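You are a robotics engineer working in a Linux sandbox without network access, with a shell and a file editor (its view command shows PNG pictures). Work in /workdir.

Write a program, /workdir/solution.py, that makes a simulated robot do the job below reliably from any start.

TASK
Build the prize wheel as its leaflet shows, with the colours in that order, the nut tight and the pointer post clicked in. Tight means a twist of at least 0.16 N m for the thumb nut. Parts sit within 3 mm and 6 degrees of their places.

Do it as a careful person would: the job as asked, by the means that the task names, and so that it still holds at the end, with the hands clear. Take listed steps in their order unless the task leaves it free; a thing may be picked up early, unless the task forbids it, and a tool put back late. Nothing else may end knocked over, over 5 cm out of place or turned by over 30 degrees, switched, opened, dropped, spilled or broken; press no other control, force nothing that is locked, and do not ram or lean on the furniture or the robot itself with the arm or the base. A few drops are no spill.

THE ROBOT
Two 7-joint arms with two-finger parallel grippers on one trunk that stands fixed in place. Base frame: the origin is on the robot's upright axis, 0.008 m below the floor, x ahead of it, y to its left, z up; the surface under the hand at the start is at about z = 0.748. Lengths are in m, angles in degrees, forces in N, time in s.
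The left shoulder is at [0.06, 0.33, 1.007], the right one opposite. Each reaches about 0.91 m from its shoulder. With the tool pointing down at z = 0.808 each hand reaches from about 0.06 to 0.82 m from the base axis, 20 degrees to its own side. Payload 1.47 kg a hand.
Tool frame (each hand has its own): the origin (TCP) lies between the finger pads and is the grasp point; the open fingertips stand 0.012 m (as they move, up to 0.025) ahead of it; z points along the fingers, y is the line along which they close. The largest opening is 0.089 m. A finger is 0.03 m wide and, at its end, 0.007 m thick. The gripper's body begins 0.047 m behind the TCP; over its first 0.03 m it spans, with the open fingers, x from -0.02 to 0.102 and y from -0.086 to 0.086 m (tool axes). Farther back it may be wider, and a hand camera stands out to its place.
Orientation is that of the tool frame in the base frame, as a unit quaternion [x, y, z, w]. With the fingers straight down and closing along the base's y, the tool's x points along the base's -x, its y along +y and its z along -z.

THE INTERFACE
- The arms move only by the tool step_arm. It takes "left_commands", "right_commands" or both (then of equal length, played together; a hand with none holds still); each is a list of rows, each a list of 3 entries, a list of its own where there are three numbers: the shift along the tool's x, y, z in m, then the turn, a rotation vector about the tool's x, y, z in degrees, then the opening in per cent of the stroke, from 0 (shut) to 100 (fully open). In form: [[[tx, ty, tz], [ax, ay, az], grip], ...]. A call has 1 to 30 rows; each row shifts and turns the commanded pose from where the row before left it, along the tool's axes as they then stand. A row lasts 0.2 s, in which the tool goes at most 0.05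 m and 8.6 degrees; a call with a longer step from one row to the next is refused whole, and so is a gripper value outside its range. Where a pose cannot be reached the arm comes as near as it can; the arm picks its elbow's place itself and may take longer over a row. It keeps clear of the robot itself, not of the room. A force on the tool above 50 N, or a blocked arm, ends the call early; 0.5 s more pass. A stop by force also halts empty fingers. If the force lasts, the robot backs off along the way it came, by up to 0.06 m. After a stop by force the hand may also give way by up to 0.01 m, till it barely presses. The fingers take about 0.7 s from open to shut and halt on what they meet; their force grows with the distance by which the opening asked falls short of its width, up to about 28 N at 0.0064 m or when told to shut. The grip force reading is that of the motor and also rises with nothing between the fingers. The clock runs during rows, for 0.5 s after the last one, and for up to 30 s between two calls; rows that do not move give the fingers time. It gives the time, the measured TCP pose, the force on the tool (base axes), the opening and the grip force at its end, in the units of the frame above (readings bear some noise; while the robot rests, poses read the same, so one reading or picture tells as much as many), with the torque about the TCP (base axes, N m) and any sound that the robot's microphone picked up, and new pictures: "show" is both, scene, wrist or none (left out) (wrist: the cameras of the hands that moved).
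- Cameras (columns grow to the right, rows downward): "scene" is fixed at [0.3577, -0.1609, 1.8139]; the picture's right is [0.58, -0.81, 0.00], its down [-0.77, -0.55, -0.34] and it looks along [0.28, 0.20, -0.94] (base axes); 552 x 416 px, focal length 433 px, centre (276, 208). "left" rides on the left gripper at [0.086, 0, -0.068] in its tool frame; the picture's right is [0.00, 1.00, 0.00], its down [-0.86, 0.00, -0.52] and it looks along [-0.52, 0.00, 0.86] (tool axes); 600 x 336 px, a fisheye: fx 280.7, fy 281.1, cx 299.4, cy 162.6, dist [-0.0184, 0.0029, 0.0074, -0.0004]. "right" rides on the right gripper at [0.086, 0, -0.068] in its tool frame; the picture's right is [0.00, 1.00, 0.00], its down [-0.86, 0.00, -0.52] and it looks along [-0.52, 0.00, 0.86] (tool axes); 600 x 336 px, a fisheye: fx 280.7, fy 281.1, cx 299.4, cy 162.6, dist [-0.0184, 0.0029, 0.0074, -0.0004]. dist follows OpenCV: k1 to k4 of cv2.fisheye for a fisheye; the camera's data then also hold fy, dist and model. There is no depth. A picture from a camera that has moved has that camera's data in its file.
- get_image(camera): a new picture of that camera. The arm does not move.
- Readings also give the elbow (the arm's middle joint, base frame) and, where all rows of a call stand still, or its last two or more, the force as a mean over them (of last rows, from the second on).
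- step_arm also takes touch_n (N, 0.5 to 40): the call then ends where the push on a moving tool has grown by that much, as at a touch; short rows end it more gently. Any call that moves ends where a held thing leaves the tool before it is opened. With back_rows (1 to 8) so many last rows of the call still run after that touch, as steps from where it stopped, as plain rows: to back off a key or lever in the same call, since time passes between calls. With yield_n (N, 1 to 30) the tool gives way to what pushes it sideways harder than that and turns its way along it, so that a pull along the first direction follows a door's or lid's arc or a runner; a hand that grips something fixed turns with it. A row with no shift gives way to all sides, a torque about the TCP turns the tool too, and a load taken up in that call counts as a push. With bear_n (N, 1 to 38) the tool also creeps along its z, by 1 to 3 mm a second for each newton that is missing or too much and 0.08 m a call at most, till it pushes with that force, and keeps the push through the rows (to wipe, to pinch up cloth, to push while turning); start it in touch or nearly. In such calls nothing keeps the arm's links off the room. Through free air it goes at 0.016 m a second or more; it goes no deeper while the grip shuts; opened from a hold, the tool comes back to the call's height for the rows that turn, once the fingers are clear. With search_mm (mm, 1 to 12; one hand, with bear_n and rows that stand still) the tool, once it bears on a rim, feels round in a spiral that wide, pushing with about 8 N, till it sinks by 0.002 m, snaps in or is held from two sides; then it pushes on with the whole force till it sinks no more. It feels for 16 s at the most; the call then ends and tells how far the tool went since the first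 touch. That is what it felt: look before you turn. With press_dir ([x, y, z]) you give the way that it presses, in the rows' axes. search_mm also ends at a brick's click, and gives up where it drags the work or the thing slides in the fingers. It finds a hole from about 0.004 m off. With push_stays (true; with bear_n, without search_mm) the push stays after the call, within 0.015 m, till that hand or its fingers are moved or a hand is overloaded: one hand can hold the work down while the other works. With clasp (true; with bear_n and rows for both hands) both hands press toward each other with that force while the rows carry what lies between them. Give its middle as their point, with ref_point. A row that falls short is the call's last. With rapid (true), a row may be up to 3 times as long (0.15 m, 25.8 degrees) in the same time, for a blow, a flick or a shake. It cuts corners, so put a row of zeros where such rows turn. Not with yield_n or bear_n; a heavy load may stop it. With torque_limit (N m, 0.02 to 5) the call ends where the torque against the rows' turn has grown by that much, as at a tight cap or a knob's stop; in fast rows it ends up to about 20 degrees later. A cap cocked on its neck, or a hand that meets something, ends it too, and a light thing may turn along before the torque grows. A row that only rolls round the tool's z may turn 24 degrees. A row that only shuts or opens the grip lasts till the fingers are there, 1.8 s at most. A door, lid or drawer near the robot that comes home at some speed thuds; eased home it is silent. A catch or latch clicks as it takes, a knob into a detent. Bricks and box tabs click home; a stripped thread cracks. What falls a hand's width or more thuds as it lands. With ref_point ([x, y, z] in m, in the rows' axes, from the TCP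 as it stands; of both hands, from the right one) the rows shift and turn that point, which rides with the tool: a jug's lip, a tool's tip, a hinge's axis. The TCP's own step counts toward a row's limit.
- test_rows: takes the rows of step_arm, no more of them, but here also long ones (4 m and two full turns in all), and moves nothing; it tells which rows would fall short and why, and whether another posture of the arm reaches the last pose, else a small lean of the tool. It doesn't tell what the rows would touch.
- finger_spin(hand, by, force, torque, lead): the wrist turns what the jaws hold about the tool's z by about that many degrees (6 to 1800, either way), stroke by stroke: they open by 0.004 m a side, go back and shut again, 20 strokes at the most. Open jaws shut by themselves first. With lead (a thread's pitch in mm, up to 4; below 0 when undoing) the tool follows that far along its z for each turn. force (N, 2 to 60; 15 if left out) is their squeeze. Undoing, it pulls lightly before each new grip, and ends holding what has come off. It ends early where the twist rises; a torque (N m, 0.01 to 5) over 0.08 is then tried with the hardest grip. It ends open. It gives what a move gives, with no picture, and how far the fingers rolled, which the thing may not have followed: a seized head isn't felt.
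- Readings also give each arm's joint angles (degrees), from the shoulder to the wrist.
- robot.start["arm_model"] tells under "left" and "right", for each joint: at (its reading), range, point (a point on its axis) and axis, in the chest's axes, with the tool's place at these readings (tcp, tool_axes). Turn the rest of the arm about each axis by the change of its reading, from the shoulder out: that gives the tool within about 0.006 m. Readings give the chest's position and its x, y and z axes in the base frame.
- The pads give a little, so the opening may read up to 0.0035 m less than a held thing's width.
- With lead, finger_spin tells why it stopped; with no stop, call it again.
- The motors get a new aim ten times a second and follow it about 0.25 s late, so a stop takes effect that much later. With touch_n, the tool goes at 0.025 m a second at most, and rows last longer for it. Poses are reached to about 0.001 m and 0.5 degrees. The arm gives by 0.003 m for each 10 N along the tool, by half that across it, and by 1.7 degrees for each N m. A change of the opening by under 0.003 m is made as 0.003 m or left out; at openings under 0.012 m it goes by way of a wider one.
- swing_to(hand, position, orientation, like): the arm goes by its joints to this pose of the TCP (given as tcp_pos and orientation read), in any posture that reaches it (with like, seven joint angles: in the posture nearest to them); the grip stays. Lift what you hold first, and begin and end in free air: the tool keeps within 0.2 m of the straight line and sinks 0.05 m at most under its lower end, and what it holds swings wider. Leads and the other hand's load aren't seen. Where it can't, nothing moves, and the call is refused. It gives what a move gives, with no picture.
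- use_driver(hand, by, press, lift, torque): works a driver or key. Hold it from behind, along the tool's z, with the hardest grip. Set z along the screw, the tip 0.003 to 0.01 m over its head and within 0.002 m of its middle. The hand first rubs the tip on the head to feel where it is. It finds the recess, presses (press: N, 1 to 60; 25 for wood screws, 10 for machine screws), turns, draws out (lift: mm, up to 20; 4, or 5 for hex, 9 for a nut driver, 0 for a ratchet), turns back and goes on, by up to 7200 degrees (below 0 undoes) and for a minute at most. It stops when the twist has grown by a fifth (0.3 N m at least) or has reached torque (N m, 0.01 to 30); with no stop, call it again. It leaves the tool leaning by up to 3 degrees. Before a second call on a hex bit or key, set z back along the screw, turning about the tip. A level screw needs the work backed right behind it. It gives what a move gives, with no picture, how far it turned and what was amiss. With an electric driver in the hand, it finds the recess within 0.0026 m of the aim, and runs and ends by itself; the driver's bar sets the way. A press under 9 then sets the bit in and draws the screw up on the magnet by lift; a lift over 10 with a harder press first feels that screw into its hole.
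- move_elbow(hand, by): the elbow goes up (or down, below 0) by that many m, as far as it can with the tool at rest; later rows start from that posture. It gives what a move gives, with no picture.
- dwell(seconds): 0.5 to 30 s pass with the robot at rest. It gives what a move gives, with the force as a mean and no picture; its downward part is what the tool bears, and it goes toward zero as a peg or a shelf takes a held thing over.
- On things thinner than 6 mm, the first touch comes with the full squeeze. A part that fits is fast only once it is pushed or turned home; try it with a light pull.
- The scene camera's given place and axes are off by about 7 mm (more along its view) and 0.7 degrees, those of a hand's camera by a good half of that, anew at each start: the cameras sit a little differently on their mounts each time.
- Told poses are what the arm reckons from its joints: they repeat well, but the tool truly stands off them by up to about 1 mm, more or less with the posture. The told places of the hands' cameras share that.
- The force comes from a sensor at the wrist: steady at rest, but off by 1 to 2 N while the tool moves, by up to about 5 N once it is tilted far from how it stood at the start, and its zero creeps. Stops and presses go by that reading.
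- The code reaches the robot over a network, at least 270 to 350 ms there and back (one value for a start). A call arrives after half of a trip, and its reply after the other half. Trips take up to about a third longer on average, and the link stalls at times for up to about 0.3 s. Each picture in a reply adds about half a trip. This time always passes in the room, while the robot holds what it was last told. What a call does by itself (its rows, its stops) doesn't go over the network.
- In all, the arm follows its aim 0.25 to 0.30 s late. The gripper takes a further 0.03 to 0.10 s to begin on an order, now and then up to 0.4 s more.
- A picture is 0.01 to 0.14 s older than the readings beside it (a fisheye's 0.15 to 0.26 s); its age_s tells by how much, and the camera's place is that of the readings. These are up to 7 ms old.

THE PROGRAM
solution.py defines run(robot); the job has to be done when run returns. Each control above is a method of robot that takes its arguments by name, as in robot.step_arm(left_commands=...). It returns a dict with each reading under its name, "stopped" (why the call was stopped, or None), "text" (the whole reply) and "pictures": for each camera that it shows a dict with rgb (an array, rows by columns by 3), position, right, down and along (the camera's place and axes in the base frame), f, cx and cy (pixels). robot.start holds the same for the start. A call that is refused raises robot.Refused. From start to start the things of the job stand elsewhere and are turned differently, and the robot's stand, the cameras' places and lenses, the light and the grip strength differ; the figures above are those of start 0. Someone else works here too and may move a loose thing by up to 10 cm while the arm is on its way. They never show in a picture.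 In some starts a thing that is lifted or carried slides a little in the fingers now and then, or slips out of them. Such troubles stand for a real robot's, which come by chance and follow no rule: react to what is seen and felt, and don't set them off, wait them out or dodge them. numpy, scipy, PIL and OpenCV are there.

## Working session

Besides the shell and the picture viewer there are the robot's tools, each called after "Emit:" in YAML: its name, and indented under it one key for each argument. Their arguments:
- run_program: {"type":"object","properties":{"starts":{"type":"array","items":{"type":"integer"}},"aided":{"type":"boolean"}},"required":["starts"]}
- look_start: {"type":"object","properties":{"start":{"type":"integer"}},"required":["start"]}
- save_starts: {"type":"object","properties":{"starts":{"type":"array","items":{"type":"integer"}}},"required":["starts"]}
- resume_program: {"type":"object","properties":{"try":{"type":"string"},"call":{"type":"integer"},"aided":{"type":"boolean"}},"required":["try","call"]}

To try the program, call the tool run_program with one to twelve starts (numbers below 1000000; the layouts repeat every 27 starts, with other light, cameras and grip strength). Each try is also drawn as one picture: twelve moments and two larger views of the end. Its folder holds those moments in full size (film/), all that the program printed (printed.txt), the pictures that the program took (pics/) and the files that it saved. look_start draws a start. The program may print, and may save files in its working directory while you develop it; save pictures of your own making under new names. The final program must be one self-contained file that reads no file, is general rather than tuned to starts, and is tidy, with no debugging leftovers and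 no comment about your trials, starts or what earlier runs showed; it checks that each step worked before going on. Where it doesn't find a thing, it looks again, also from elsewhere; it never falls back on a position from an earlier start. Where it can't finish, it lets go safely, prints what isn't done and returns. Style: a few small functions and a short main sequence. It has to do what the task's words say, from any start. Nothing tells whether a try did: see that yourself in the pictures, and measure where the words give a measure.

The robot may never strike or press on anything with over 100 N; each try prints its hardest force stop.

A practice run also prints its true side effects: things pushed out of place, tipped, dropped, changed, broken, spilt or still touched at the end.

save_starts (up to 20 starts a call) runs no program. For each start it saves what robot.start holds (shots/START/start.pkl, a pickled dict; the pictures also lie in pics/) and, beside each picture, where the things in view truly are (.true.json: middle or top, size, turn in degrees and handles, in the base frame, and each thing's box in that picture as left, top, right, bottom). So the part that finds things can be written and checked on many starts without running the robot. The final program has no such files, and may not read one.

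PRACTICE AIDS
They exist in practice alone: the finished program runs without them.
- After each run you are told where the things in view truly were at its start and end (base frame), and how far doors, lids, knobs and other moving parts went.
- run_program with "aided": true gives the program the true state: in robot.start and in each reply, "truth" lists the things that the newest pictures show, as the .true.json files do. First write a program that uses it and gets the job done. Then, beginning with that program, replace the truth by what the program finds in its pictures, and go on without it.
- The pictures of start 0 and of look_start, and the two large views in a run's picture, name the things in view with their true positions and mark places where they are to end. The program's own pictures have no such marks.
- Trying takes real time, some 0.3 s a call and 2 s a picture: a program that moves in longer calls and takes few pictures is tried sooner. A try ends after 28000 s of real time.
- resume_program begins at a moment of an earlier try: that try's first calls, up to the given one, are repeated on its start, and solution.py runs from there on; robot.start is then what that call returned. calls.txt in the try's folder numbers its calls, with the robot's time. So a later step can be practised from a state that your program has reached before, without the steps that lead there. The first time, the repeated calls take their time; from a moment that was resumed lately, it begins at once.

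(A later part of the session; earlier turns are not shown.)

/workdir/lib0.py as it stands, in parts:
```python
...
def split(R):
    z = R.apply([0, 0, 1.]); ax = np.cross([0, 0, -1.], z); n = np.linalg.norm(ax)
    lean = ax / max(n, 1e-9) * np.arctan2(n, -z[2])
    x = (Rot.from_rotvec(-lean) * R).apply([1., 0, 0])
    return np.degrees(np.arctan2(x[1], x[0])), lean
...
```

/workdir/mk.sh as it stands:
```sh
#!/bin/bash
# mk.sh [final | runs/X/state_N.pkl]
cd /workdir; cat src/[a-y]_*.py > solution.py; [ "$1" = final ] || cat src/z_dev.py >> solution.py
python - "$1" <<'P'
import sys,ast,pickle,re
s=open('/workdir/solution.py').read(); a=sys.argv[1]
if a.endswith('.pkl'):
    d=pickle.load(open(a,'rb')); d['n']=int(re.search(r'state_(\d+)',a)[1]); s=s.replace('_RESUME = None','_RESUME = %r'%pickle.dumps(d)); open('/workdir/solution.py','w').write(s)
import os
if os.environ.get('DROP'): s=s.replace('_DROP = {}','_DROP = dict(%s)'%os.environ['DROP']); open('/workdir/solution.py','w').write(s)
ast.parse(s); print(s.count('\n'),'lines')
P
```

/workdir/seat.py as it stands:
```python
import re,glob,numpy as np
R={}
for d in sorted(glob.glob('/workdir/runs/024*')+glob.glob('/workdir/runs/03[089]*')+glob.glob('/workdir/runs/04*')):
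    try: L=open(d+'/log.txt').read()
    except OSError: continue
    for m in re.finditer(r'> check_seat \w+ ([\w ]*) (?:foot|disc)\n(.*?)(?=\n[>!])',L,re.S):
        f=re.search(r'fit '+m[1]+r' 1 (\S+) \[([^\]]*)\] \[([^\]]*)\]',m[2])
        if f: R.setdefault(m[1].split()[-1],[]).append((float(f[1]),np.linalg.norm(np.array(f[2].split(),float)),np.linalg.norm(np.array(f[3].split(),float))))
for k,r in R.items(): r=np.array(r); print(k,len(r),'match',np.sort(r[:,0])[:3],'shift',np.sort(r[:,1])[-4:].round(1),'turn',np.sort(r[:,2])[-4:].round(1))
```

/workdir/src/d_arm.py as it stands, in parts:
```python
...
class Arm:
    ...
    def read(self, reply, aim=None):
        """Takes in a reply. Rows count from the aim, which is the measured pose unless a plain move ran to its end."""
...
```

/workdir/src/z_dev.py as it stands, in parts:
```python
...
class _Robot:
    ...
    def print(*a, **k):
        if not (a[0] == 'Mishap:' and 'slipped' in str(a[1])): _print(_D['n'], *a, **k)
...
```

Emit:
resume_program:
  try: "041_start2725"
  call: 312

```text
start 2725: the program ran to its end; ended at 2310 s after 573 calls; force stops 0; side effects: none; picture: runs/046_start2725/film.png
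truly, at the start (base frame, m): spindle foot middle [0.63, -0.162, 0.782], turned -91.0 degrees; thrust bearing middle [0.749, 0.161, 0.752], turned -10.0 degrees; ribbed disc middle [0.488, -0.377, 0.76], turned -12.0 degrees; red prize wedge middle [0.65, 0.068, 0.759], turned 89.0 degrees; yellow prize wedge middle [0.541, 0.145, 0.759], turned -88.0 degrees; blue prize wedge middle [0.398, -0.156, 0.759], turned -23.0 degrees; green prize wedge middle [0.709, 0.294, 0.759], turned -118.0 degrees; red prize wedge middle [0.667, -0.023, 0.759], turned -102.0 degrees; yellow prize wedge middle [0.417, 0.23, 0.759], turned -131.0 degrees; blue prize wedge middle [0.657, 0.185, 0.759], turned -102.0 degrees; green prize wedge middle [0.391, 0.015, 0.759], turned 139.0 degrees; hub cover middle [0.739, 0.07, 0.756], turned 84.0 degrees; red pointer middle [0.651, -0.356, 0.755], turned 13.0 degrees; thumb nut middle [0.869, 0.132, 0.755], turned -13.0 degrees; pointer post middle [0.732, -0.274, 0.785], turned -91.0 degrees; red plug middle [0.45, 0.434, 0.753], turned 179.0 degrees
truly, at the end (base frame, m): spindle foot middle [0.63, -0.16, 0.782], turned -90.0 degrees; ribbed disc middle [0.599, -0.16, 0.786], turned 0.0 degrees; red prize wedge middle [0.539, -0.161, 0.79], turned 90.0 degrees; yellow prize wedge middle [0.642, -0.117, 0.79], turned -45.0 degrees; blue prize wedge middle [0.599, -0.1, 0.79], turned 0.0 degrees; green prize wedge middle [0.642, -0.203, 0.79], turned -135.0 degrees; red prize wedge middle [0.66, -0.16, 0.79], turned -90.0 degrees; yellow prize wedge middle [0.556, -0.204, 0.79], turned 135.0 degrees; blue prize wedge middle [0.6, -0.221, 0.79], turned -180.0 degrees; green prize wedge middle [0.556, -0.117, 0.79], turned 45.0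 degrees; hub cover middle [0.599, -0.16, 0.795], turned 85.0 degrees; red pointer middle [0.706, -0.161, 0.819], turned -90.0 degrees; thumb nut middle [0.6, -0.16, 0.813], turned -165.0 degrees; pointer post middle [0.727, -0.161, 0.79], turned -90.0 degrees; yellow plug middle [0.407, 0.498, 0.754], turned 179.0 degrees; blue plug middle [0.362, 0.431, 0.753], turned 179.0 degrees
491 Mishap: the fingers missed the post
509 Mishap: the fingers missed the post
534 Mishap: the hand met something above the post
576 Mishap: the hand met something above the post
717 Mishap: the hand met something above the pointer
885 calls 885 cpu 485
```

```bash
cd /workdir && python sw.py 046; grep "DROP\|FIND\|^< relay\|^< fetch\|TROUBLE" runs/046_start2725/log.txt | cut -c1-110
```

```text
242 [ 0.4  3.3 30.1] [ 6.3 14.6 42.4]
43 56 046_start2725 405 [ -24   19   60  133   70   10 -109] [-37  39  67 148   2 -26 -49] [487.9 -22.6 850.6]
38 43 046_start2725 854 [-18  18  54 134  56  10 -95] [-36  39  68 148   9 -24 -54] [478.4 -21.8 837.7]
33 42 046_start2725 382 [-10  22  48 127  44  14 -88] [-31  35  61 144  -7 -19 -38] [488.  -4. 845.]
26 47 046_start2725 612 [ 27  -1   3 130   4  29  -8] [ 49  27  -8 151   5 -58   4] [468.9   6.2 850.6]
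10 11 046_start2725 406 [-37  39  67 148   2 -26 -49] [-11  35  44 151  -2 -53 -27] [481.5 -22.9 845.9]
10 11 046_start2725 383 [-31  35  61 144  -7 -19 -38] [ -7  32  39 151  -5 -52 -23] [481.5 -22.3 847.9]
9 24 046_start2725 619 [ 68  15 -23 142  25 -17  -6] [ 60  12 -22 129  -9  16  26] [501.6  -8.4 876.3]
7 7 046_start2725 586 [15 22  0 98 -3 37  6] [  0  32  11  88  11  47 -46] [ 712.2 -187.6  910.8]
< relay_grasp nut 22.0 ('left', -15, 40) cpu 0.1
< fetch nut disc 10.4 ('right', 30, 0) cpu 0.8
DROP nut 1 3 h 70 
! TROUBLE bring disc the nut slipped out
  FIND nut True shape 2 [537.3 159.    0. ] 0 lean 0  [(0.86, 2, 17), (0.86, 2, 17), (0.86, 2, 16), (0.86, 2, 
< relay_grasp nut 45.8 ('right', 180, -30) cpu 0.0
  FIND nut True shape 2 [506.7   9.6   0. ] 0 lean 0  [(0.76, 2, 17), (0.75, 2, 17), (0.75, 2, 17), (0.75, 2, 
< relay_grasp nut 43.1 ('right', 180, -30) cpu 0.0
  FIND nut True shape 0 [481.4 -19.8   0. ] 0 lean 0  [(0.77, 2, 17), (0.76, 2, 16), (0.76, 2, 6), (0.75, 2, 3
< fetch nut disc 8.1 ('right', 30, 0) cpu 5.8
< fetch post foot 5.3 ('right', 0, 10) cpu 0.1
DROP post 4 5 h 45 
! TROUBLE bring foot the post slipped out
  FIND post False shape 0 [ 724.5 -163.4   45.8] -1 lean 0  [(0.39, 1, 12), (0.36, 2, 14), (0.35, 2, 34), (0.3
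  FIND post True shape 1 [ 708.5 -191.5   15.2] 81 lean 17  [(0.51, 1, 13), (0.47, 1, 16), (0.43, 1, 13), (0.4
  FIND post True shape 0 [ 728.3 -163.    10. ] -1 lean 0  [(0.37, 1, 17), (0.36, 1, 13), (0.35, 1, 13), (0.33
! TROUBLE take_hold post the fingers missed the post
  FIND post True shape 2 [ 706.8 -184.5   26.7] -89 lean 33  [(0.53, 2, 22), (0.51, 2, 21), (0.51, 2, 21), (0.
< relay_grasp post 96.3 ('right', 0, 10) cpu 0.1
! TROUBLE take_hold post the fingers missed the post
  FIND post True shape 1 [ 712.7 -191.9   15.1] -92 lean 26  [(0.75, 1, 20), (0.75, 1, 6), (0.73, 1, 22), (0.7
< relay_grasp post 81.6 ('right', 0, 20) cpu 0.1
! TROUBLE take_hold post the hand met something above the post
  FIND post False shape 1 [ 712.8 -191.3   15.4] -92 lean 26  [(0.33, 1, 22), (0.33, 1, 20), (0.33, 1, 16), (0
  FIND post True shape 0 [ 720.6 -168.9   10. ] -1 lean 0  [(0.43, 2, 12), (0.4, 2, 34), (0.39, 2, 14), (0.38,
  FIND post True shape 2 [ 732.5 -189.8    0. ] -97 lean 0  [(0.42, 2, 16), (0.41, 2, 12), (0.4, 2, 14), (0.37
< relay_grasp post 73.4 ('right', 180, -10) cpu 0.1
! TROUBLE take_hold post the hand met something above the post
  FIND post True shape 1 [ 718.6 -194.4   11.7] -96 lean 17  [(0.73, 1, 6), (0.59, 1, 34), (0.56, 2, 17), (0.5
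< relay_grasp post 58.8 ('right', 180, 0) cpu 0.1
! TROUBLE set_down right the post slipped out
  FIND post True shape 1 [491.2 -12.6   0. ] -35 lean 0  [(0.81, 1, 12), (0.8, 1, 20), (0.8, 1, 17), (0.8, 1, 
< relay_grasp post 38.5 ('left', 0, 60) cpu 0.0
  FIND post True shape 0 [507.3  -0.2   0. ] 2 lean 0  [(0.55, 0, 0), (0.39, 2, 22), (0.38, 2, 34), (0.38, 2, 
< fetch post foot 5.0 ('right', 0, 10) cpu 4.5
< fetch pointer foot 9.4 ('right', 180, 0) cpu 0.6
DROP pointer 1 3 h 68 
! TROUBLE bring foot the pointer slipped out
  FIND pointer False shape 0 [ 665.7 -332.6   68.5] -78 lean 43  [(0.42, 1, 28), (0.4, 1, 26), (0.4, 1, 9), (0
  FIND pointer True shape 1 [ 646.8 -270.    18.7] -155 lean 25  [(0.44, 1, 28), (0.41, 1, 24), (0.41, 1, 16),
  FIND pointer True shape 1 [ 646.7 -271.    15.7] -154 lean 30  [(0.49, 1, 28), (0.48, 1, 26), (0.47, 1, 24),
< relay_grasp pointer 66.2 ('right', 180, 10) cpu 0.0
! TROUBLE take_hold pointer the hand met something above the pointer
  FIND pointer False shape 1 [ 646.8 -271.4   15.5] -154 lean 30  [(0.4, 3, 16), (0.38, 3, 6), (0.35, 3, 0), (
  FIND pointer True shape 3 [ 656.5 -288.6    0. ] -159 lean 0  [(0.32, 3, 6), (0.31, 3, 0), (0.28, 2, 26), (0
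  FIND pointer False shape 3 [ 656.5 -288.6    0. ] -159 lean 0  [(0.37, 3, 16), (0.36, 3, 6), (0.28, 3, 19), 
  FIND pointer True shape 0 [ 660.5 -290.7    0. ] -97 lean 0  [(0.4, 0, 34), (0.37, 4, 34), (0.32, 0, 17), (0
  FIND pointer True shape 3 [ 656.8 -289.3    0. ] -156 lean 0  [(0.4, 3, 6), (0.38, 3, 0), (0.31, 3, 16), (0.
< relay_grasp pointer 7.8 ('right', 180, 0) cpu 0.0
  FIND pointer False shape 0 [503.5  -2.   11.1] -30 lean 90  [(0.36, 3, 6), (0.32, 3, 0), (0.3, 2, 16), (0.3,
  FIND pointer False shape 0 [503.5  -2.   11.1] -30 lean 90  [(0.35, 3, 6), (0.3, 3, 19), (0.25, 0, 17), (0.2
  FIND pointer False shape 0 [503.5  -2.   11.1] -30 lean 90  [(0.33, 3, 6), (0.32, 3, 16), (0.29, 2, 20), (0.
  FIND pointer False shape 0 [503.5  -2.   11.1] -30 lean 90  [(0.42, 0, 34), (0.32, 3, 6), (0.31, 4, 34), (0.
  FIND pointer True shape 3 [500.    0.9   0. ] -26 lean 0  [(0.36, 3, 16), (0.35, 3, 6), (0.33, 4, 17), (0.32
< relay_grasp pointer 54.0 ('right', 180, -30) cpu 0.0
  FIND pointer True shape 0 [495.7 -10.9   0. ] -146 lean 0  [(0.71, 0, 34), (0.71, 0, 16), (0.71, 0, 6), (0.7
< fetch pointer foot 6.2 ('right', 180, 0) cpu 160.9
```

```bash
cd /workdir && ./mk.sh && python lint.py && rm -rf src_bak6 && cp -r src src_bak6
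```

```text
1484 lines
unused set()
long []
```

Emit:
run_program:
  starts: [2700,2701,2702,2703,2704,2705,2708,2709,2710,2715,2716,2719]

```text
start 2700: the program ran to its end; ended at 1064 s after 425 calls; force stops 0; side effects: none; picture: runs/047_start2700/film.png
truly, at the start (base frame, m): spindle foot middle [0.687, -0.12, 0.768], turned -93.0 degrees; thrust bearing middle [0.712, 0.087, 0.738], turned -163.0 degrees; ribbed disc middle [0.481, -0.36, 0.746], turned -92.0 degrees; red prize wedge middle [0.594, 0.036, 0.745], turned -103.0 degrees; yellow prize wedge middle [0.423, 0.02, 0.745], turned -106.0 degrees; blue prize wedge middle [0.496, 0.161, 0.745], turned 175.0 degrees; green prize wedge middle [0.814, 0.335, 0.745], turned 53.0 degrees; red prize wedge middle [0.925, 0.207, 0.745], turned 175.0 degrees; yellow prize wedge middle [0.613, 0.236, 0.745], turned 85.0 degrees; blue prize wedge middle [0.739, 0.209, 0.745], turned -111.0 degrees; green prize wedge middle [0.435, 0.294, 0.745], turned 73.0 degrees; hub cover middle [0.79, 0.009, 0.742], turned -18.0 degrees; red pointer middle [0.775, -0.412, 0.741], turned -22.0 degrees; thumb nut middle [0.713, 0.015, 0.741], turned 179.0 degrees; pointer post middle [0.786, -0.235, 0.771], turned -93.0 degrees; blue plug middle [0.435, 0.479, 0.739], turned 177.0 degrees
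truly, at the end (base frame, m): spindle foot middle [0.685, -0.121, 0.768], turned -93.0 degrees; ribbed disc middle [0.654, -0.12, 0.772], turned -93.0 degrees; red prize wedge middle [0.716, -0.123, 0.776], turned -92.0 degrees; yellow prize wedge middle [0.699, -0.079, 0.776], turned -48.0 degrees; blue prize wedge middle [0.657, -0.059, 0.776], turned -3.0 degrees; green prize wedge middle [0.695, -0.165, 0.776], turned -138.0 degrees; red prize wedge middle [0.593, -0.117, 0.776], turned 88.0 degrees; yellow prize wedge middle [0.61, -0.16, 0.776], turned 132.0 degrees; blue prize wedge middle [0.652, -0.18, 0.776], turned 177.0 degrees; green prize wedge middle [0.613, -0.074, 0.776], turned 42.0 degrees; hub cover middle [0.654, -0.12, 0.781], turned -20.0 degrees; red pointer middle [0.761, -0.125, 0.805], turned -92.0 degrees; thumb nut middle [0.655, -0.119, 0.799], turned -45.0 degrees; pointer post middle [0.782, -0.125, 0.775], turned -93.0 degrees; blue plug middle [0.435, 0.479, 0.739], turned 177.0 degrees; yellow plug middle [0.482, 0.545, 0.74], turned 177.0 degrees
calls 425 cpu 81

start 2701: the program ran to its end; ended at 1146 s after 478 calls; force stops 0; side effects: none; picture: runs/047_start2701/film.png
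truly, at the start (base frame, m): spindle foot middle [0.665, -0.13, 0.785], turned -90.0 degrees; thrust bearing middle [0.777, -0.001, 0.755], turned -116.0 degrees; ribbed disc middle [0.601, -0.361, 0.763], turned -84.0 degrees; red prize wedge middle [0.678, 0.1, 0.762], turned 90.0 degrees; yellow prize wedge middle [0.612, 0.285, 0.762], turned -178.0 degrees; blue prize wedge middle [0.512, 0.012, 0.762], turned -102.0 degrees; green prize wedge middle [0.724, 0.276, 0.762], turned 96.0 degrees; red prize wedge middle [0.644, 0.013, 0.762], turned -99.0 degrees; yellow prize wedge middle [0.393, 0.28, 0.762], turned -96.0 degrees; blue prize wedge middle [0.574, 0.171, 0.762], turned -76.0 degrees; green prize wedge middle [0.428, 0.122, 0.762], turned -65.0 degrees; hub cover middle [0.771, 0.147, 0.759], turned -26.0 degrees; red pointer middle [0.758, -0.417, 0.758], turned -160.0 degrees; thumb nut middle [0.85, 0.174, 0.758], turned 71.0 degrees; pointer post middle [0.771, -0.239, 0.788], turned -90.0 degrees; red lead middle [0.467, 0.674, 0.753]
truly, at the end (base frame, m): spindle foot middle [0.665, -0.13, 0.785], turned -90.0 degrees; ribbed disc middle [0.635, -0.13, 0.789], turned -89.0 degrees; red prize wedge middle [0.574, -0.132, 0.793], turned 91.0 degrees; yellow prize wedge middle [0.676, -0.086, 0.793], turned -43.0 degrees; blue prize wedge middle [0.633, -0.069, 0.793], turned 1.0 degrees; green prize wedge middle [0.679, -0.172, 0.793], turned -134.0 degrees; red prize wedge middle [0.695, -0.129, 0.793], turned -89.0 degrees; yellow prize wedge middle [0.592, -0.174, 0.793], turned 137.0 degrees; blue prize wedge middle [0.636, -0.191, 0.793], turned -179.0 degrees; green prize wedge middle [0.591, -0.089, 0.793], turned 46.0 degrees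; hub cover middle [0.635, -0.13, 0.798], turned -25.0 degrees; red pointer middle [0.741, -0.129, 0.822], turned -91.0 degrees; thumb nut middle [0.635, -0.13, 0.816], turned -161.0 degrees; pointer post middle [0.762, -0.129, 0.792], turned -90.0 degrees; blue plug middle [0.38, 0.455, 0.756], turned -180.0 degrees; yellow plug middle [0.424, 0.523, 0.757], turned -180.0 degrees
# 103 Mishap: the disc slipped out
# 242 Mishap: the yellow wedge slipped out
# 310 Mishap: the green wedge slipped out
calls 478 cpu 101

start 2702: the program ran to its end; ended at 1053 s after 448 calls; force stops 0; side effects: none; picture: runs/047_start2702/film.png
truly, at the start (base frame, m): spindle foot middle [0.662, -0.101, 0.783], turned -92.0 degrees; thrust bearing middle [0.771, 0.002, 0.753], turned 87.0 degrees; ribbed disc middle [0.515, -0.326, 0.762], turned 104.0 degrees; red prize wedge middle [0.674, 0.18, 0.761], turned -77.0 degrees; yellow prize wedge middle [0.459, -0.083, 0.761], turned -73.0 degrees; blue prize wedge middle [0.519, 0.082, 0.761], turned -105.0 degrees; green prize wedge middle [0.694, 0.342, 0.761], turned 166.0 degrees; red prize wedge middle [0.64, 0.078, 0.761], turned -97.0 degrees; yellow prize wedge middle [0.399, 0.209, 0.761], turned -145.0 degrees; blue prize wedge middle [0.891, 0.237, 0.761], turned -18.0 degrees; green prize wedge middle [0.563, 0.184, 0.761], turned -9.0 degrees; hub cover middle [0.786, 0.067, 0.757], turned 89.0 degrees; red pointer middle [0.748, -0.393, 0.756], turned 74.0 degrees; thumb nut middle [0.607, 0.296, 0.756], turned 160.0 degrees; pointer post middle [0.762, -0.215, 0.787], turned -92.0 degrees; blue plug middle [0.406, 0.497, 0.754], turned 178.0 degrees
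truly, at the end (base frame, m): spindle foot middle [0.662, -0.1, 0.783], turned -92.0 degrees; ribbed disc middle [0.632, -0.1, 0.788], turned 133.0 degrees; red prize wedge middle [0.571, -0.098, 0.792], turned 88.0 degrees; yellow prize wedge middle [0.676, -0.059, 0.792], turned -47.0 degrees; blue prize wedge middle [0.634, -0.038, 0.792], turned -2.0 degrees; green prize wedge middle [0.673, -0.144, 0.792], turned -137.0 degrees; red prize wedge middle [0.693, -0.101, 0.792], turned -92.0 degrees; yellow prize wedge middle [0.587, -0.141, 0.792], turned 133.0 degrees; blue prize wedge middle [0.629, -0.161, 0.792], turned 178.0 degrees; green prize wedge middle [0.591, -0.055, 0.792], turned 43.0 degrees; hub cover middle [0.632, -0.099, 0.796], turned 87.0 degrees; red pointer middle [0.738, -0.104, 0.82], turned -92.0 degrees; thumb nut middle [0.631, -0.099, 0.814], turned -60.0 degrees; pointer post middle [0.758, -0.104, 0.791], turned -92.0 degrees; blue plug middle [0.406, 0.497, 0.754], turned 178.0 degrees; yellow plug middle [0.453, 0.564, 0.755], turned 178.0 degrees
calls 448 cpu 80

start 2703: the program ran to its end; ended at 996 s after 403 calls; force stops 0; side effects: none; picture: runs/047_start2703/film.png
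truly, at the start (base frame, m): spindle foot middle [0.67, 0.035, 0.777], turned -91.0 degrees; thrust bearing middle [0.766, 0.226, 0.747], turned -169.0 degrees; ribbed disc middle [0.54, -0.216, 0.756], turned -169.0 degrees; red prize wedge middle [0.684, 0.282, 0.755], turned 92.0 degrees; yellow prize wedge middle [0.44, 0.324, 0.755], turned 164.0 degrees; blue prize wedge middle [0.382, 0.107, 0.755], turned -98.0 degrees; green prize wedge middle [0.882, 0.267, 0.755], turned 129.0 degrees; red prize wedge middle [0.638, 0.174, 0.755], turned -93.0 degrees; yellow prize wedge middle [0.525, 0.487, 0.755], turned 57.0 degrees; blue prize wedge middle [0.736, 0.394, 0.755], turned 103.0 degrees; green prize wedge middle [0.525, 0.209, 0.755], turned 76.0 degrees; hub cover middle [0.494, 0.1, 0.751], turned 178.0 degrees; red pointer middle [0.703, -0.228, 0.75], turned -159.0 degrees; thumb nut middle [0.556, 0.332, 0.75], turned -33.0 degrees; pointer post middle [0.773, -0.076, 0.781], turned -91.0 degrees; lane divider middle [0.639, -0.376, 0.774], turned -91.0 degrees
truly, at the end (base frame, m): spindle foot middle [0.67, 0.035, 0.777], turned -91.0 degrees; ribbed disc middle [0.639, 0.036, 0.782], turned -180.0 degrees; red prize wedge middle [0.579, 0.035, 0.786], turned 90.0 degrees; yellow prize wedge middle [0.682, 0.08, 0.786], turned -45.0 degrees; blue prize wedge middle [0.639, 0.097, 0.786], turned 0.0 degrees; green prize wedge middle [0.683, -0.007, 0.786], turned -134.0 degrees; red prize wedge middle [0.701, 0.036, 0.786], turned -90.0 degrees; yellow prize wedge middle [0.596, -0.007, 0.786], turned 135.0 degrees; blue prize wedge middle [0.64, -0.025, 0.786], turned -180.0 degrees; green prize wedge middle [0.596, 0.078, 0.786],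 turned 45.0 degrees; hub cover middle [0.639, 0.036, 0.79], turned 179.0 degrees; red pointer middle [0.746, 0.034, 0.814], turned -91.0 degrees; thumb nut middle [0.639, 0.036, 0.808], turned 102.0 degrees; pointer post middle [0.766, 0.034, 0.785], turned -91.0 degrees; blue plug middle [0.396, 0.625, 0.748], turned 179.0 degrees; red plug middle [0.484, 0.629, 0.749], turned 179.0 degrees
calls 403 cpu 78

start 2704: the program ran to its end; ended at 949 s after 379 calls; force stops 0; side effects: none; picture: runs/047_start2704/film.png
truly, at the start (base frame, m): spindle foot middle [0.674, -0.187, 0.776], turned -95.0 degrees; thrust bearing middle [0.759, -0.055, 0.746], turned 99.0 degrees; ribbed disc middle [0.482, -0.409, 0.755], turned -96.0 degrees; red prize wedge middle [0.696, 0.033, 0.754], turned 93.0 degrees; yellow prize wedge middle [0.505, 0.079, 0.754], turned -94.0 degrees; blue prize wedge middle [0.588, -0.03, 0.754], turned -95.0 degrees; green prize wedge middle [0.718, 0.228, 0.754], turned 148.0 degrees; red prize wedge middle [0.467, -0.177, 0.754], turned -101.0 degrees; yellow prize wedge middle [0.515, 0.237, 0.754], turned 71.0 degrees; blue prize wedge middle [0.715, 0.12, 0.754], turned -95.0 degrees; green prize wedge middle [0.594, 0.05, 0.754], turned 85.0 degrees; hub cover middle [0.878, 0.132, 0.75], turned 17.0 degrees; red pointer middle [0.697, -0.366, 0.749], turned 5.0 degrees; thumb nut middle [0.675, -0.052, 0.749], turned -74.0 degrees; pointer post middle [0.769, -0.306, 0.78], turned -95.0 degrees; blue plug middle [0.442, 0.42, 0.747], turned 175.0 degrees
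truly, at the end (base frame, m): spindle foot middle [0.674, -0.188, 0.776], turned -95.0 degrees; ribbed disc middle [0.643, -0.185, 0.781], turned -94.0 degrees; red prize wedge middle [0.582, -0.181, 0.785], turned 86.0 degrees; yellow prize wedge middle [0.69, -0.145, 0.785], turned -49.0 degrees; blue prize wedge middle [0.647, -0.125, 0.785], turned -4.0 degrees; green prize wedge middle [0.683, -0.232, 0.785], turned -138.0 degrees; red prize wedge middle [0.704, -0.19, 0.785], turned -94.0 degrees; yellow prize wedge middle [0.597, -0.225, 0.785], turned 131.0 degrees; blue prize wedge middle [0.639, -0.245, 0.785], turned 176.0 degrees; green prize wedge middle [0.603, -0.139, 0.785], turned 41.0 degrees; hub cover middle [0.643, -0.185, 0.789], turned -18.0 degrees; red pointer middle [0.75, -0.195, 0.813], turned -95.0 degrees; thumb nut middle [0.644, -0.185, 0.807], turned 6.0 degrees; pointer post middle [0.77, -0.197, 0.784], turned -95.0 degrees; blue plug middle [0.442, 0.42, 0.747], turned 175.0 degrees; yellow plug middle [0.492, 0.484, 0.748], turned 175.0 degrees
calls 379 cpu 77

start 2705: the program ran to its end; ended at 1048 s after 402 calls; force stops 0; side effects: none; picture: runs/047_start2705/film.png
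truly, at the start (base frame, m): spindle foot middle [0.615, -0.015, 0.77], turned -90.0 degrees; thrust bearing middle [0.728, 0.092, 0.74], turned 80.0 degrees; ribbed disc middle [0.553, -0.233, 0.748], turned -2.0 degrees; red prize wedge middle [0.63, 0.215, 0.747], turned 90.0 degrees; yellow prize wedge middle [0.397, 0.129, 0.747], turned 163.0 degrees; blue prize wedge middle [0.516, 0.449, 0.747], turned 160.0 degrees; green prize wedge middle [0.646, 0.397, 0.747], turned 89.0 degrees; red prize wedge middle [0.649, 0.128, 0.747], turned -91.0 degrees; yellow prize wedge middle [0.533, 0.337, 0.747], turned -177.0 degrees; blue prize wedge middle [0.63, 0.295, 0.747], turned -90.0 degrees; green prize wedge middle [0.521, 0.16, 0.747], turned 64.0 degrees; hub cover middle [0.729, 0.212, 0.744], turned 84.0 degrees; red pointer middle [0.718, -0.221, 0.743], turned -7.0 degrees; thumb nut middle [0.778, 0.293, 0.743], turned 70.0 degrees; pointer post middle [0.72, -0.125, 0.773], turned -90.0 degrees; red plug middle [0.423, 0.576, 0.741], turned 180.0 degrees
truly, at the end (base frame, m): spindle foot middle [0.615, -0.015, 0.77], turned -90.0 degrees; ribbed disc middle [0.585, -0.015, 0.774], turned 0.0 degrees; red prize wedge middle [0.524, -0.015, 0.778], turned 90.0 degrees; yellow prize wedge middle [0.628, 0.028, 0.778], turned -45.0 degrees; blue prize wedge middle [0.584, -0.077, 0.778], turned -180.0 degrees; green prize wedge middle [0.628, -0.059, 0.778], turned -135.0 degrees; red prize wedge middle [0.646, -0.015, 0.778], turned -90.0 degrees; yellow prize wedge middle [0.542, -0.059, 0.778], turned 135.0 degrees; blue prize wedge middle [0.584, 0.046, 0.778], turned 0.0 degrees; green prize wedge middle [0.541, 0.027, 0.778], turned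 45.0 degrees; hub cover middle [0.585, -0.015, 0.783], turned 84.0 degrees; red pointer middle [0.691, -0.015, 0.807], turned -91.0 degrees; thumb nut middle [0.584, -0.015, 0.801], turned -144.0 degrees; pointer post middle [0.711, -0.016, 0.777], turned -90.0 degrees; blue plug middle [0.335, 0.572, 0.741], turned 180.0 degrees; red plug middle [0.423, 0.576, 0.741], turned 180.0 degrees
# 367 Mishap: the fingers missed the pointer
calls 402 cpu 98

start 2708: the program ran to its end; ended at 994 s after 395 calls; force stops 0; side effects: none; picture: runs/047_start2708/film.png
truly, at the start (base frame, m): spindle foot middle [0.634, -0.121, 0.768], turned -91.0 degrees; thrust bearing middle [0.442, -0.035, 0.738], turned 121.0 degrees; ribbed disc middle [0.455, -0.344, 0.746], turned 82.0 degrees; red prize wedge middle [0.362, 0.08, 0.745], turned -73.0 degrees; yellow prize wedge middle [0.54, 0.19, 0.745], turned -91.0 degrees; blue prize wedge middle [0.64, 0.168, 0.745], turned 96.0 degrees; green prize wedge middle [0.655, 0.268, 0.745], turned 89.0 degrees; red prize wedge middle [0.641, 0.066, 0.745], turned -78.0 degrees; yellow prize wedge middle [0.544, 0.285, 0.745], turned 82.0 degrees; blue prize wedge middle [0.835, 0.293, 0.745], turned 87.0 degrees; green prize wedge middle [0.519, 0.084, 0.745], turned 52.0 degrees; hub cover middle [0.737, 0.092, 0.742], turned 95.0 degrees; red pointer middle [0.703, -0.341, 0.741], turned -127.0 degrees; thumb nut middle [0.786, 0.207, 0.741], turned 136.0 degrees; pointer post middle [0.737, -0.233, 0.771], turned -91.0 degrees; red plug middle [0.451, 0.473, 0.739], turned 179.0 degrees
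truly, at the end (base frame, m): spindle foot middle [0.634, -0.122, 0.768], turned -91.0 degrees; ribbed disc middle [0.603, -0.121, 0.772], turned 88.0 degrees; red prize wedge middle [0.543, -0.12, 0.776], turned 88.0 degrees; yellow prize wedge middle [0.647, -0.08, 0.776], turned -47.0 degrees; blue prize wedge middle [0.605, -0.061, 0.776], turned -2.0 degrees; green prize wedge middle [0.646, -0.165, 0.776], turned -137.0 degrees; red prize wedge middle [0.664, -0.123, 0.776], turned -91.0 degrees; yellow prize wedge middle [0.559, -0.163, 0.776], turned 133.0 degrees; blue prize wedge middle [0.602, -0.183, 0.776], turned 178.0 degrees; green prize wedge middle [0.562, -0.077, 0.776], turned 43.0 degrees; hub cover middle [0.603, -0.121, 0.781], turned 93.0 degrees; red pointer middle [0.71, -0.123, 0.805], turned -91.0 degrees; thumb nut middle [0.603, -0.121, 0.799], turned -100.0 degrees; pointer post middle [0.73, -0.123, 0.775], turned -91.0 degrees; blue plug middle [0.363, 0.47, 0.739], turned 179.0 degrees; yellow plug middle [0.408, 0.537, 0.74], turned 179.0 degrees
calls 395 cpu 79

start 2709: the program ran to its end; ended at 1021 s after 415 calls; force stops 0; side effects: none; picture: runs/047_start2709/film.png
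truly, at the start (base frame, m): spindle foot middle [0.659, -0.02, 0.765], turned -91.0 degrees; thrust bearing middle [0.759, 0.092, 0.735], turned 78.0 degrees; ribbed disc middle [0.461, -0.261, 0.744], turned 141.0 degrees; red prize wedge middle [0.675, 0.249, 0.743], turned 45.0 degrees; yellow prize wedge middle [0.564, 0.291, 0.743], turned -91.0 degrees; blue prize wedge middle [0.468, 0.074, 0.743], turned -96.0 degrees; green prize wedge middle [0.638, 0.42, 0.743], turned 24.0 degrees; red prize wedge middle [0.662, 0.121, 0.743], turned -87.0 degrees; yellow prize wedge middle [0.393, 0.253, 0.743], turned 78.0 degrees; blue prize wedge middle [0.416, 0.394, 0.743], turned 111.0 degrees; green prize wedge middle [0.541, 0.19, 0.743], turned 102.0 degrees; hub cover middle [0.777, 0.162, 0.739], turned 94.0 degrees; red pointer middle [0.777, -0.329, 0.738], turned 108.0 degrees; thumb nut middle [0.775, 0.283, 0.738], turned 161.0 degrees; pointer post middle [0.762, -0.131, 0.769], turned -91.0 degrees; blue plug middle [0.385, 0.57, 0.736], turned 179.0 degrees
truly, at the end (base frame, m): spindle foot middle [0.659, -0.02, 0.765], turned -91.0 degrees; ribbed disc middle [0.629, -0.02, 0.77], turned 134.0 degrees; red prize wedge middle [0.568, -0.019, 0.774], turned 89.0 degrees; yellow prize wedge middle [0.672, 0.022, 0.774], turned -46.0 degrees; blue prize wedge middle [0.63, 0.041, 0.774], turned -1.0 degrees; green prize wedge middle [0.671, -0.063, 0.774], turned -136.0 degrees; red prize wedge middle [0.69, -0.021, 0.774], turned -91.0 degrees; yellow prize wedge middle [0.585, -0.063, 0.774], turned 134.0 degrees; blue prize wedge middle [0.628, -0.081, 0.774], turned 179.0 degrees; green prize wedge middle [0.587, 0.023, 0.774], turned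 44.0 degrees; hub cover middle [0.629, -0.02, 0.778], turned 93.0 degrees; red pointer middle [0.735, -0.021, 0.802], turned -91.0 degrees; thumb nut middle [0.629, -0.02, 0.796], turned -56.0 degrees; pointer post middle [0.756, -0.021, 0.773], turned -91.0 degrees; blue plug middle [0.385, 0.57, 0.736], turned 179.0 degrees; red plug middle [0.473, 0.573, 0.737], turned 179.0 degrees
calls 415 cpu 79

start 2710: the program ran to its end; ended at 988 s after 392 calls; force stops 0; side effects: none; picture: runs/047_start2710/film.png
truly, at the start (base frame, m): spindle foot middle [0.649, -0.09, 0.768], turned -94.0 degrees; thrust bearing middle [0.767, 0.01, 0.738], turned 93.0 degrees; ribbed disc middle [0.548, -0.329, 0.746], turned -91.0 degrees; red prize wedge middle [0.717, 0.189, 0.745], turned -171.0 degrees; yellow prize wedge middle [0.397, 0.133, 0.745], turned 163.0 degrees; blue prize wedge middle [0.581, 0.123, 0.745], turned -103.0 degrees; green prize wedge middle [0.76, 0.364, 0.745], turned -140.0 degrees; red prize wedge middle [0.877, 0.257, 0.745], turned 68.0 degrees; yellow prize wedge middle [0.61, 0.269, 0.745], turned -10.0 degrees; blue prize wedge middle [0.454, -0.082, 0.745], turned 150.0 degrees; green prize wedge middle [0.449, 0.248, 0.745], turned -70.0 degrees; hub cover middle [0.76, 0.09, 0.742], turned 79.0 degrees; red pointer middle [0.743, -0.325, 0.741], turned 14.0 degrees; thumb nut middle [0.676, 0.027, 0.741], turned 65.0 degrees; pointer post middle [0.745, -0.208, 0.771], turned -94.0 degrees; lane divider middle [0.593, -0.498, 0.765], turned -94.0 degrees
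truly, at the end (base frame, m): spindle foot middle [0.647, -0.089, 0.768], turned -95.0 degrees; ribbed disc middle [0.617, -0.086, 0.772], turned -93.0 degrees; red prize wedge middle [0.677, -0.09, 0.776], turned -93.0 degrees; yellow prize wedge middle [0.662, -0.046, 0.776], turned -48.0 degrees; blue prize wedge middle [0.613, -0.147, 0.776], turned 177.0 degrees; green prize wedge middle [0.657, -0.132, 0.776], turned -138.0 degrees; red prize wedge middle [0.556, -0.083, 0.776], turned 87.0 degrees; yellow prize wedge middle [0.571, -0.127, 0.776], turned 132.0 degrees; blue prize wedge middle [0.62, -0.026, 0.776], turned -3.0 degrees; green prize wedge middle [0.576, -0.041, 0.776], turned 42.0 degrees; hub cover middle [0.617, -0.087, 0.781], turned 76.0 degrees; red pointer middle [0.723, -0.095, 0.805], turned -94.0 degrees; thumb nut middle [0.617, -0.086, 0.799], turned 120.0 degrees; pointer post middle [0.743, -0.097, 0.775], turned -95.0 degrees; blue plug middle [0.413, 0.516, 0.739], turned 176.0 degrees; yellow plug middle [0.462, 0.58, 0.74], turned 176.0 degrees
calls 392 cpu 77

start 2715: the program ran to its end; ended at 1000 s after 396 calls; force stops 0; side effects: none; picture: runs/047_start2715/film.png
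truly, at the start (base frame, m): spindle foot middle [0.615, -0.085, 0.766], turned -91.0 degrees; thrust bearing middle [0.734, 0.164, 0.736], turned 124.0 degrees; ribbed disc middle [0.522, -0.313, 0.744], turned 105.0 degrees; red prize wedge middle [0.309, 0.153, 0.743], turned -101.0 degrees; yellow prize wedge middle [0.53, 0.244, 0.743], turned -103.0 degrees; blue prize wedge middle [0.482, 0.058, 0.743], turned -84.0 degrees; green prize wedge middle [0.631, 0.356, 0.743], turned 165.0 degrees; red prize wedge middle [0.602, 0.054, 0.743], turned -90.0 degrees; yellow prize wedge middle [0.485, 0.375, 0.743], turned 27.0 degrees; blue prize wedge middle [0.641, 0.189, 0.743], turned -104.0 degrees; green prize wedge middle [0.517, 0.146, 0.743], turned 89.0 degrees; hub cover middle [0.361, 0.053, 0.74], turned -17.0 degrees; red pointer middle [0.706, -0.342, 0.739], turned 167.0 degrees; thumb nut middle [0.86, 0.269, 0.739], turned 25.0 degrees; pointer post middle [0.718, -0.196, 0.769], turned -91.0 degrees
truly, at the end (base frame, m): spindle foot middle [0.614, -0.085, 0.766], turned -91.0 degrees; ribbed disc middle [0.584, -0.085, 0.77], turned 135.0 degrees; red prize wedge middle [0.523, -0.085, 0.774], turned 89.0 degrees; yellow prize wedge middle [0.627, -0.043, 0.774], turned -45.0 degrees; blue prize wedge middle [0.585, -0.024, 0.774], turned -1.0 degrees; green prize wedge middle [0.627, -0.129, 0.774], turned -136.0 degrees; red prize wedge middle [0.645, -0.085, 0.774], turned -90.0 degrees; yellow prize wedge middle [0.541, -0.128, 0.774], turned 134.0 degrees; blue prize wedge middle [0.584, -0.147, 0.774], turned -180.0 degrees; green prize wedge middle [0.542, -0.043, 0.774], turned 45.0 degrees; hub cover middle [0.584, -0.085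, 0.779], turned -18.0 degrees; red pointer middle [0.691, -0.087, 0.803], turned -91.0 degrees; thumb nut middle [0.584, -0.085, 0.797], turned 122.0 degrees; pointer post middle [0.711, -0.087, 0.773], turned -91.0 degrees; blue plug middle [0.339, 0.504, 0.737], turned 179.0 degrees; red plug middle [0.427, 0.508, 0.737], turned 179.0 degrees
calls 396 cpu 80

start 2716: the program ran to its end; ended at 975 s after 387 calls; force stops 0; side effects: none; picture: runs/047_start2716/film.png
truly, at the start (base frame, m): spindle foot middle [0.682, 0.06, 0.77], turned -88.0 degrees; thrust bearing middle [0.784, 0.169, 0.74], turned 91.0 degrees; ribbed disc middle [0.545, -0.173, 0.748], turned 170.0 degrees; red prize wedge middle [0.687, 0.29, 0.747], turned 92.0 degrees; yellow prize wedge middle [0.541, 0.361, 0.747], turned -97.0 degrees; blue prize wedge middle [0.485, 0.094, 0.747], turned 58.0 degrees; green prize wedge middle [0.65, 0.504, 0.747], turned 54.0 degrees; red prize wedge middle [0.693, 0.203, 0.747], turned -84.0 degrees; yellow prize wedge middle [0.543, 0.463, 0.747], turned -176.0 degrees; blue prize wedge middle [0.728, 0.378, 0.747], turned -81.0 degrees; green prize wedge middle [0.569, 0.24, 0.747], turned 93.0 degrees; hub cover middle [0.779, 0.256, 0.744], turned 103.0 degrees; red pointer middle [0.884, -0.193, 0.743], turned -158.0 degrees; thumb nut middle [0.491, 0.187, 0.743], turned -55.0 degrees; pointer post middle [0.791, -0.046, 0.773], turned -88.0 degrees; red plug middle [0.464, 0.643, 0.741], turned -178.0 degrees
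truly, at the end (base frame, m): spindle foot middle [0.682, 0.06, 0.77], turned -88.0 degrees; ribbed disc middle [0.651, 0.059, 0.774], turned -178.0 degrees; red prize wedge middle [0.591, 0.057, 0.778], turned 92.0 degrees; yellow prize wedge middle [0.693, 0.103, 0.778], turned -43.0 degrees; blue prize wedge middle [0.649, 0.12, 0.778], turned 2.0 degrees; green prize wedge middle [0.696, 0.017, 0.778], turned -133.0 degrees; red prize wedge middle [0.712, 0.06, 0.778], turned -88.0 degrees; yellow prize wedge middle [0.61, 0.015, 0.778], turned 137.0 degrees; blue prize wedge middle [0.653, -0.002, 0.778], turned -178.0 degrees; green prize wedge middle [0.607, 0.1, 0.778], turned 46.0 degrees; hub cover middle [0.651, 0.059, 0.783], turned 104.0 degrees; red pointer middle [0.758, 0.063, 0.807], turned -88.0 degrees; thumb nut middle [0.651, 0.059, 0.801], turned 81.0 degrees; pointer post middle [0.778, 0.064, 0.777], turned -88.0 degrees; blue plug middle [0.377, 0.635, 0.741], turned -178.0 degrees; red plug middle [0.464, 0.643, 0.741], turned -178.0 degrees
calls 387 cpu 79

start 2719: the program ran to its end; ended at 1047 s after 431 calls; force stops 0; side effects: none; picture: runs/047_start2719/film.png
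truly, at the start (base frame, m): spindle foot middle [0.65, -0.128, 0.772], turned -90.0 degrees; thrust bearing middle [0.414, -0.063, 0.742], turned -42.0 degrees; ribbed disc middle [0.477, -0.36, 0.75], turned -74.0 degrees; red prize wedge middle [0.687, 0.095, 0.749], turned 86.0 degrees; yellow prize wedge middle [0.558, 0.188, 0.749], turned -86.0 degrees; blue prize wedge middle [0.441, 0.025, 0.749], turned 176.0 degrees; green prize wedge middle [0.803, 0.296, 0.749], turned -89.0 degrees; red prize wedge middle [0.564, 0.01, 0.749], turned -90.0 degrees; yellow prize wedge middle [0.548, 0.294, 0.749], turned 176.0 degrees; blue prize wedge middle [0.69, 0.203, 0.749], turned -111.0 degrees; green prize wedge middle [0.55, 0.102, 0.749], turned 90.0 degrees; hub cover middle [0.703, 0.004, 0.746], turned -169.0 degrees; red pointer middle [0.74, -0.396, 0.745], turned 19.0 degrees; thumb nut middle [0.833, 0.103, 0.745], turned -68.0 degrees; pointer post middle [0.755, -0.238, 0.775], turned -90.0 degrees; blue plug middle [0.368, 0.458, 0.743], turned -180.0 degrees
truly, at the end (base frame, m): spindle foot middle [0.65, -0.128, 0.772], turned -90.0 degrees; ribbed disc middle [0.62, -0.128, 0.776], turned -43.0 degrees; red prize wedge middle [0.559, -0.13, 0.78], turned 92.0 degrees; yellow prize wedge middle [0.661, -0.084, 0.78], turned -43.0 degrees; blue prize wedge middle [0.617, -0.067, 0.78], turned 1.0 degrees; green prize wedge middle [0.664, -0.169, 0.78], turned -133.0 degrees; red prize wedge middle [0.681, -0.126, 0.78], turned -88.0 degrees; yellow prize wedge middle [0.578, -0.172, 0.78], turned 137.0 degrees; blue prize wedge middle [0.621, -0.189, 0.78], turned -178.0 degrees; green prize wedge middle [0.575, -0.086, 0.78], turned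 47.0 degrees; hub cover middle [0.62, -0.128, 0.785], turned -167.0 degrees; red pointer middle [0.726, -0.128, 0.809], turned -90.0 degrees; thumb nut middle [0.62, -0.128, 0.803], turned 61.0 degrees; pointer post middle [0.747, -0.128, 0.779], turned -90.0 degrees; blue plug middle [0.368, 0.458, 0.743], turned -180.0 degrees; yellow plug middle [0.412, 0.526, 0.744], turned -180.0 degrees
# 235 Mishap: the blue wedge slipped out
calls 431 cpu 89
```

```bash
cd /workdir && python sw.py 047 | head -5; for d in runs/047*; do echo -n "${d#runs/047_start}: snaps $(grep -c 'heard: snap' $d/log.txt) | "; grep finge $d/log.txt | grep "   #" | tail -1 | sed 's/.*Tz/Tz/' | cut -c1-230; done; grep -h "^< read_leaflet" runs/04[017]*/log.txt | sort | uniq -c; python seat.py; python - <<'P'
import re,glob,numpy as np
o=[]
for f in glob.glob('/workdir/runs/047*/log.txt'):
    for l in open(f):
        m=re.search(r' F \[([^\]]*)\]',l)
        if m and 'yield_n' not in l: o.append((np.linalg.norm(eval(m[1])),f[14:-8],l[:110]))
for x in sorted(o)[-5:]: print('%.1f'%x[0],*x[1:])
P
```

```text
1530 [-0.   2.1 10. ] [ 6.3 15.3 20.6]
11 14 047_start2705 57 [ 34  17  -1 120   1  16  -1] [33 29  0 92  0 58 65] [564.5   2.3 882.4]
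10 13 047_start2715 35 [ 22  10   2 131  -1  12   1] [ 23  21   2 105  -1  53 -64] [565.7 -96.8 877.8]
10 14 047_start2715 33 [ 24  21   0 105   0  53  65] [ 22  10   2 131  -1  12   1] [ 569.5 -102.3  883.7]
10 13 047_start2708 36 [ 19  10   1 130  -1  13   1] [ 19  21   2 105   0  53 -64] [ 579.8 -130.2  877.8]
2700: snaps 1 | Tz -0.02 w 42.0  ['fingers rolled: 72.0', 'strokes: 3', 'stopped: the twist at the wrist rose to the torque asked for']
2701: snaps 1 | Tz 0.01 w 43.5  ['fingers rolled: 67.0', 'strokes: 3', 'stopped: the twist at the wrist rose to the torque asked for']
2702: snaps 1 | Tz 0.02 w 44.8  ['fingers rolled: 68.0', 'strokes: 3', 'stopped: the twist at the wrist rose to the torque asked for']
2703: snaps 1 | Tz -0.01 w 42.0  ['fingers rolled: 66.0', 'strokes: 3', 'stopped: the twist at the wrist rose to the torque asked for']
2704: snaps 1 | Tz -0.01 w 41.6  ['fingers rolled: 65.0', 'strokes: 3', 'stopped: the twist at the wrist rose to the torque asked for']
2705: snaps 1 | Tz -0.01 w 41.9  ['fingers rolled: 66.0', 'strokes: 3', 'stopped: the twist at the wrist rose to the torque asked for']
2708: snaps 1 | Tz 0.01 w 42.0  ['fingers rolled: 75.0', 'strokes: 3', 'stopped: the twist at the wrist rose to the torque asked for']
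2709: snaps 1 | Tz 0.0 w 42.2  ['fingers rolled: 72.0', 'strokes: 3', 'stopped: the twist at the wrist rose to the torque asked for']
2710: snaps 1 | Tz 0.0 w 43.2  ['fingers rolled: 81.0', 'strokes: 3', 'stopped: the twist at the wrist rose to the torque asked for']
2715: snaps 1 | Tz -0.03 w 42.2  ['fingers rolled: 81.0', 'strokes: 3', 'stopped: the twist at the wrist rose to the torque asked for']
2716: snaps 1 | Tz 0.0 w 42.0  ['fingers rolled: 81.0', 'strokes: 3', 'stopped: the twist at the wrist rose to the torque asked for']
2719: snaps 1 | Tz 0.01 w 43.6  ['fingers rolled: 67.0', 'strokes: 3', 'stopped: the twist at the wrist rose to the torque asked for']
     28 < read_leaflet  ['red', 'yellow', 'blue', 'green', 'red', 'yellow', 'blue', 'green']
bearing 48 match [0.67 0.67 0.67] shift [0.7 0.8 0.8 0.8] turn [0. 0. 0. 0.]
disc 49 match [0.66 0.66 0.67] shift [1.3 2.1 3.  6.6] turn [0.6 0.7 0.8 5.2]
wedge 376 match [0.65 0.68 0.73] shift [0.9 0.9 1.  1.1] turn [0.4 0.5 0.5 0.7]
cover 47 match [0.31 0.47 0.5 ] shift [0.9 1.  1.1 1.1] turn [0. 0. 0. 0.]
nut 48 match [0.56 0.61 0.61] shift [0.7 0.8 0.9 0.9] turn [0. 0. 0. 0.]
post 48 match [0.46 0.54 0.54] shift [2.5 2.5 2.8 3.2] turn [0. 0. 0. 0.]
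pointer 49 match [0.46 0.46 0.47] shift [ 2.3  2.4  2.4 10.2] turn [1.3 1.3 1.7 5.1]
5.5 047_start2705    # 289 638.7 step_ l 10 {'bear_n': 4} [586.4 -15.2 805. ] F [-1.7, 2.2, 4.8] Tz -0.01 w 51.5  

6.4 047_start2708    # 344 750.2 step_ r 14 {'bear_n': 4, 'torque_limit': 0.22} [ 602.1 -121.4  824.7] F [-4.9, 0.5, 4.1] Tz 0.0
6.4 047_start2710    # 337 736.0 step_ l 14 {'bear_n': 4, 'torque_limit': 0.22} [616.9 -87.1 825.4] F [-3.8, 3.6, 3.7] Tz 0.03 w
7.0 047_start2709    # 330 713.3 step_ l 14 {'bear_n': 4, 'torque_limit': 0.22} [628.4 -19.8 823.2] F [-4.3, 3.5, 4.2] Tz 0.04 w
8.5 047_start2716    # 301 660.7 step_ l 14 {'bear_n': 4, 'torque_limit': 0.22} [651.9  58.8 828.3] F [-6.3, 3.2, 4.8] Tz 0.03 w
```

```bash
cd /workdir && python - <<'P'
import re,glob,numpy as np
np.set_printoptions(suppress=True,precision=1,linewidth=200)
R={}
for d in sorted(glob.glob('/workdir/runs/03[08]*')+glob.glob('/workdir/runs/04[017]*')):
    L=open(d+'/log.txt').read()
    for m in re.finditer(r'> check_seat \w+ (post|pointer|disc) (?:foot|disc)\n(.*?)(?=\n[>!])',L,re.S):
        f=re.search(r'fit '+m[1]+r' 1 (\S+) \[([^\]]*)\] \[([^\]]*)\]',m[2])
        if f:
            s=np.array(f[2].split(),float); R.setdefault(m[1],[]).append(s[:2])
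            if np.linalg.norm(s)>2.6: print(d[14:],m[1],f[1],s)
for k,r in R.items(): r=np.array(r); print(k,len(r),np.median(r,0),np.percentile(r,[5,95],axis=0).T.tolist())
P
grep -c "search_mm" runs/047*/log.txt | tr '\n' ' '; for t in bearing disc cover nut post pointer; do echo -n "$t: "; for d in runs/04[017]*; do sed -n "/> assemble $t/,/> check_seat/p" $d/log.txt | grep -c search_mm; done | tr '\n' ' '; echo; done
```

```text
038_start1028 disc 0.67 [-2.8 -1.2  0. ]
038_start1028 pointer 0.56 [-1.4 10.1  0. ]
038_start1036 post 0.58 [ 2.8 -0.1  0. ]
047_start2702 post 0.58 [ 3.2 -0.2  0. ]
disc 41 [ 0.  -0.1] [[-0.8, 0.5], [-0.7, 0.4]]
post 41 [1.2 0. ] [[-0.5, 2.5], [-0.2, 0.2]]
pointer 41 [-0.8  0.1] [[-2.3, 0.4], [-0.2, 0.8]]
runs/047_start2700/log.txt:2 runs/047_start2701/log.txt:3 runs/047_start2702/log.txt:2 runs/047_start2703/log.txt:4 runs/047_start2704/log.txt:1 runs/047_start2705/log.txt:4 runs/047_start2708/log.txt:3 runs/047_start2709/log.txt:1 runs/047_start2710/log.txt:3 runs/047_start2715/log.txt:4 runs/047_start2716/log.txt:3 runs/047_start2719/log.txt:2 bearing: 0 2 1 1 1 1 0 2 1 1 0 1 1 3 1 1 1 1 1 0 0 0 1 1 0 1 1 0 1 
disc: 1 1 1 1 0 0 0 1 1 1 0 0 1 0 1 1 0 1 0 0 1 0 0 0 0 1 0 0 0 
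cover: 0 1 1 1 0 0 0 0 0 0 1 0 0 0 0 0 1 0 0 0 1 1 0 0 0 0 0 1 0 
nut: 1 1 1 0 0 0 0 0 0 1 1 1 1 1 0 0 1 0 0 1 1 0 1 1 0 0 1 0 0 
post: 0 0 1 0 0 0 0 1 0 1 0 0 0 0 0 0 1 0 1 0 0 0 1 0 0 0 1 1 0 
pointer: 1 1 1 0 1 1 0 1 1 1 1 1 1 0 1 1 2 0 1 1 1 0 1 1 1 1 1 1 1 
```

```bash
cd /workdir && ./mk.sh final && python lint.py && grep -n "print(\|open(\|truth\|imwrite\|pickle\|#" solution.py | grep -v "^[0-9]*:# ------" | cut -c1-170; python -m pyflakes solution.py 2>&1 | head; cp solution.py final_v1.py; python -c "
print([(s,s%27) for s in (81012,162024,243017,324013,405021,486007,567018,648011,729014,810022,891006,972020)])"
```

```text
1334 lines
unused set()
long []
240:# Which way the colour (in Lab) changes on entering a thing of that colour; for the others, any change is an edge.
328:# Bounds of hue, chroma and lightness, all taken against the table's own colour.
904:            print('Mishap:', trouble)
1261:            print('Mishap:', trouble)
1305:            print('Mishap:', trouble)
1334:            print(f'Not done: {trouble}. Still loose: {", ".join(loose) or "nothing"}.')
python3.13: No module named pyflakes
[(81012, 12), (162024, 24), (243017, 17), (324013, 13), (405021, 21), (486007, 7), (567018, 18), (648011, 11), (729014, 14), (810022, 22), (891006, 6), (972020, 20)]
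```

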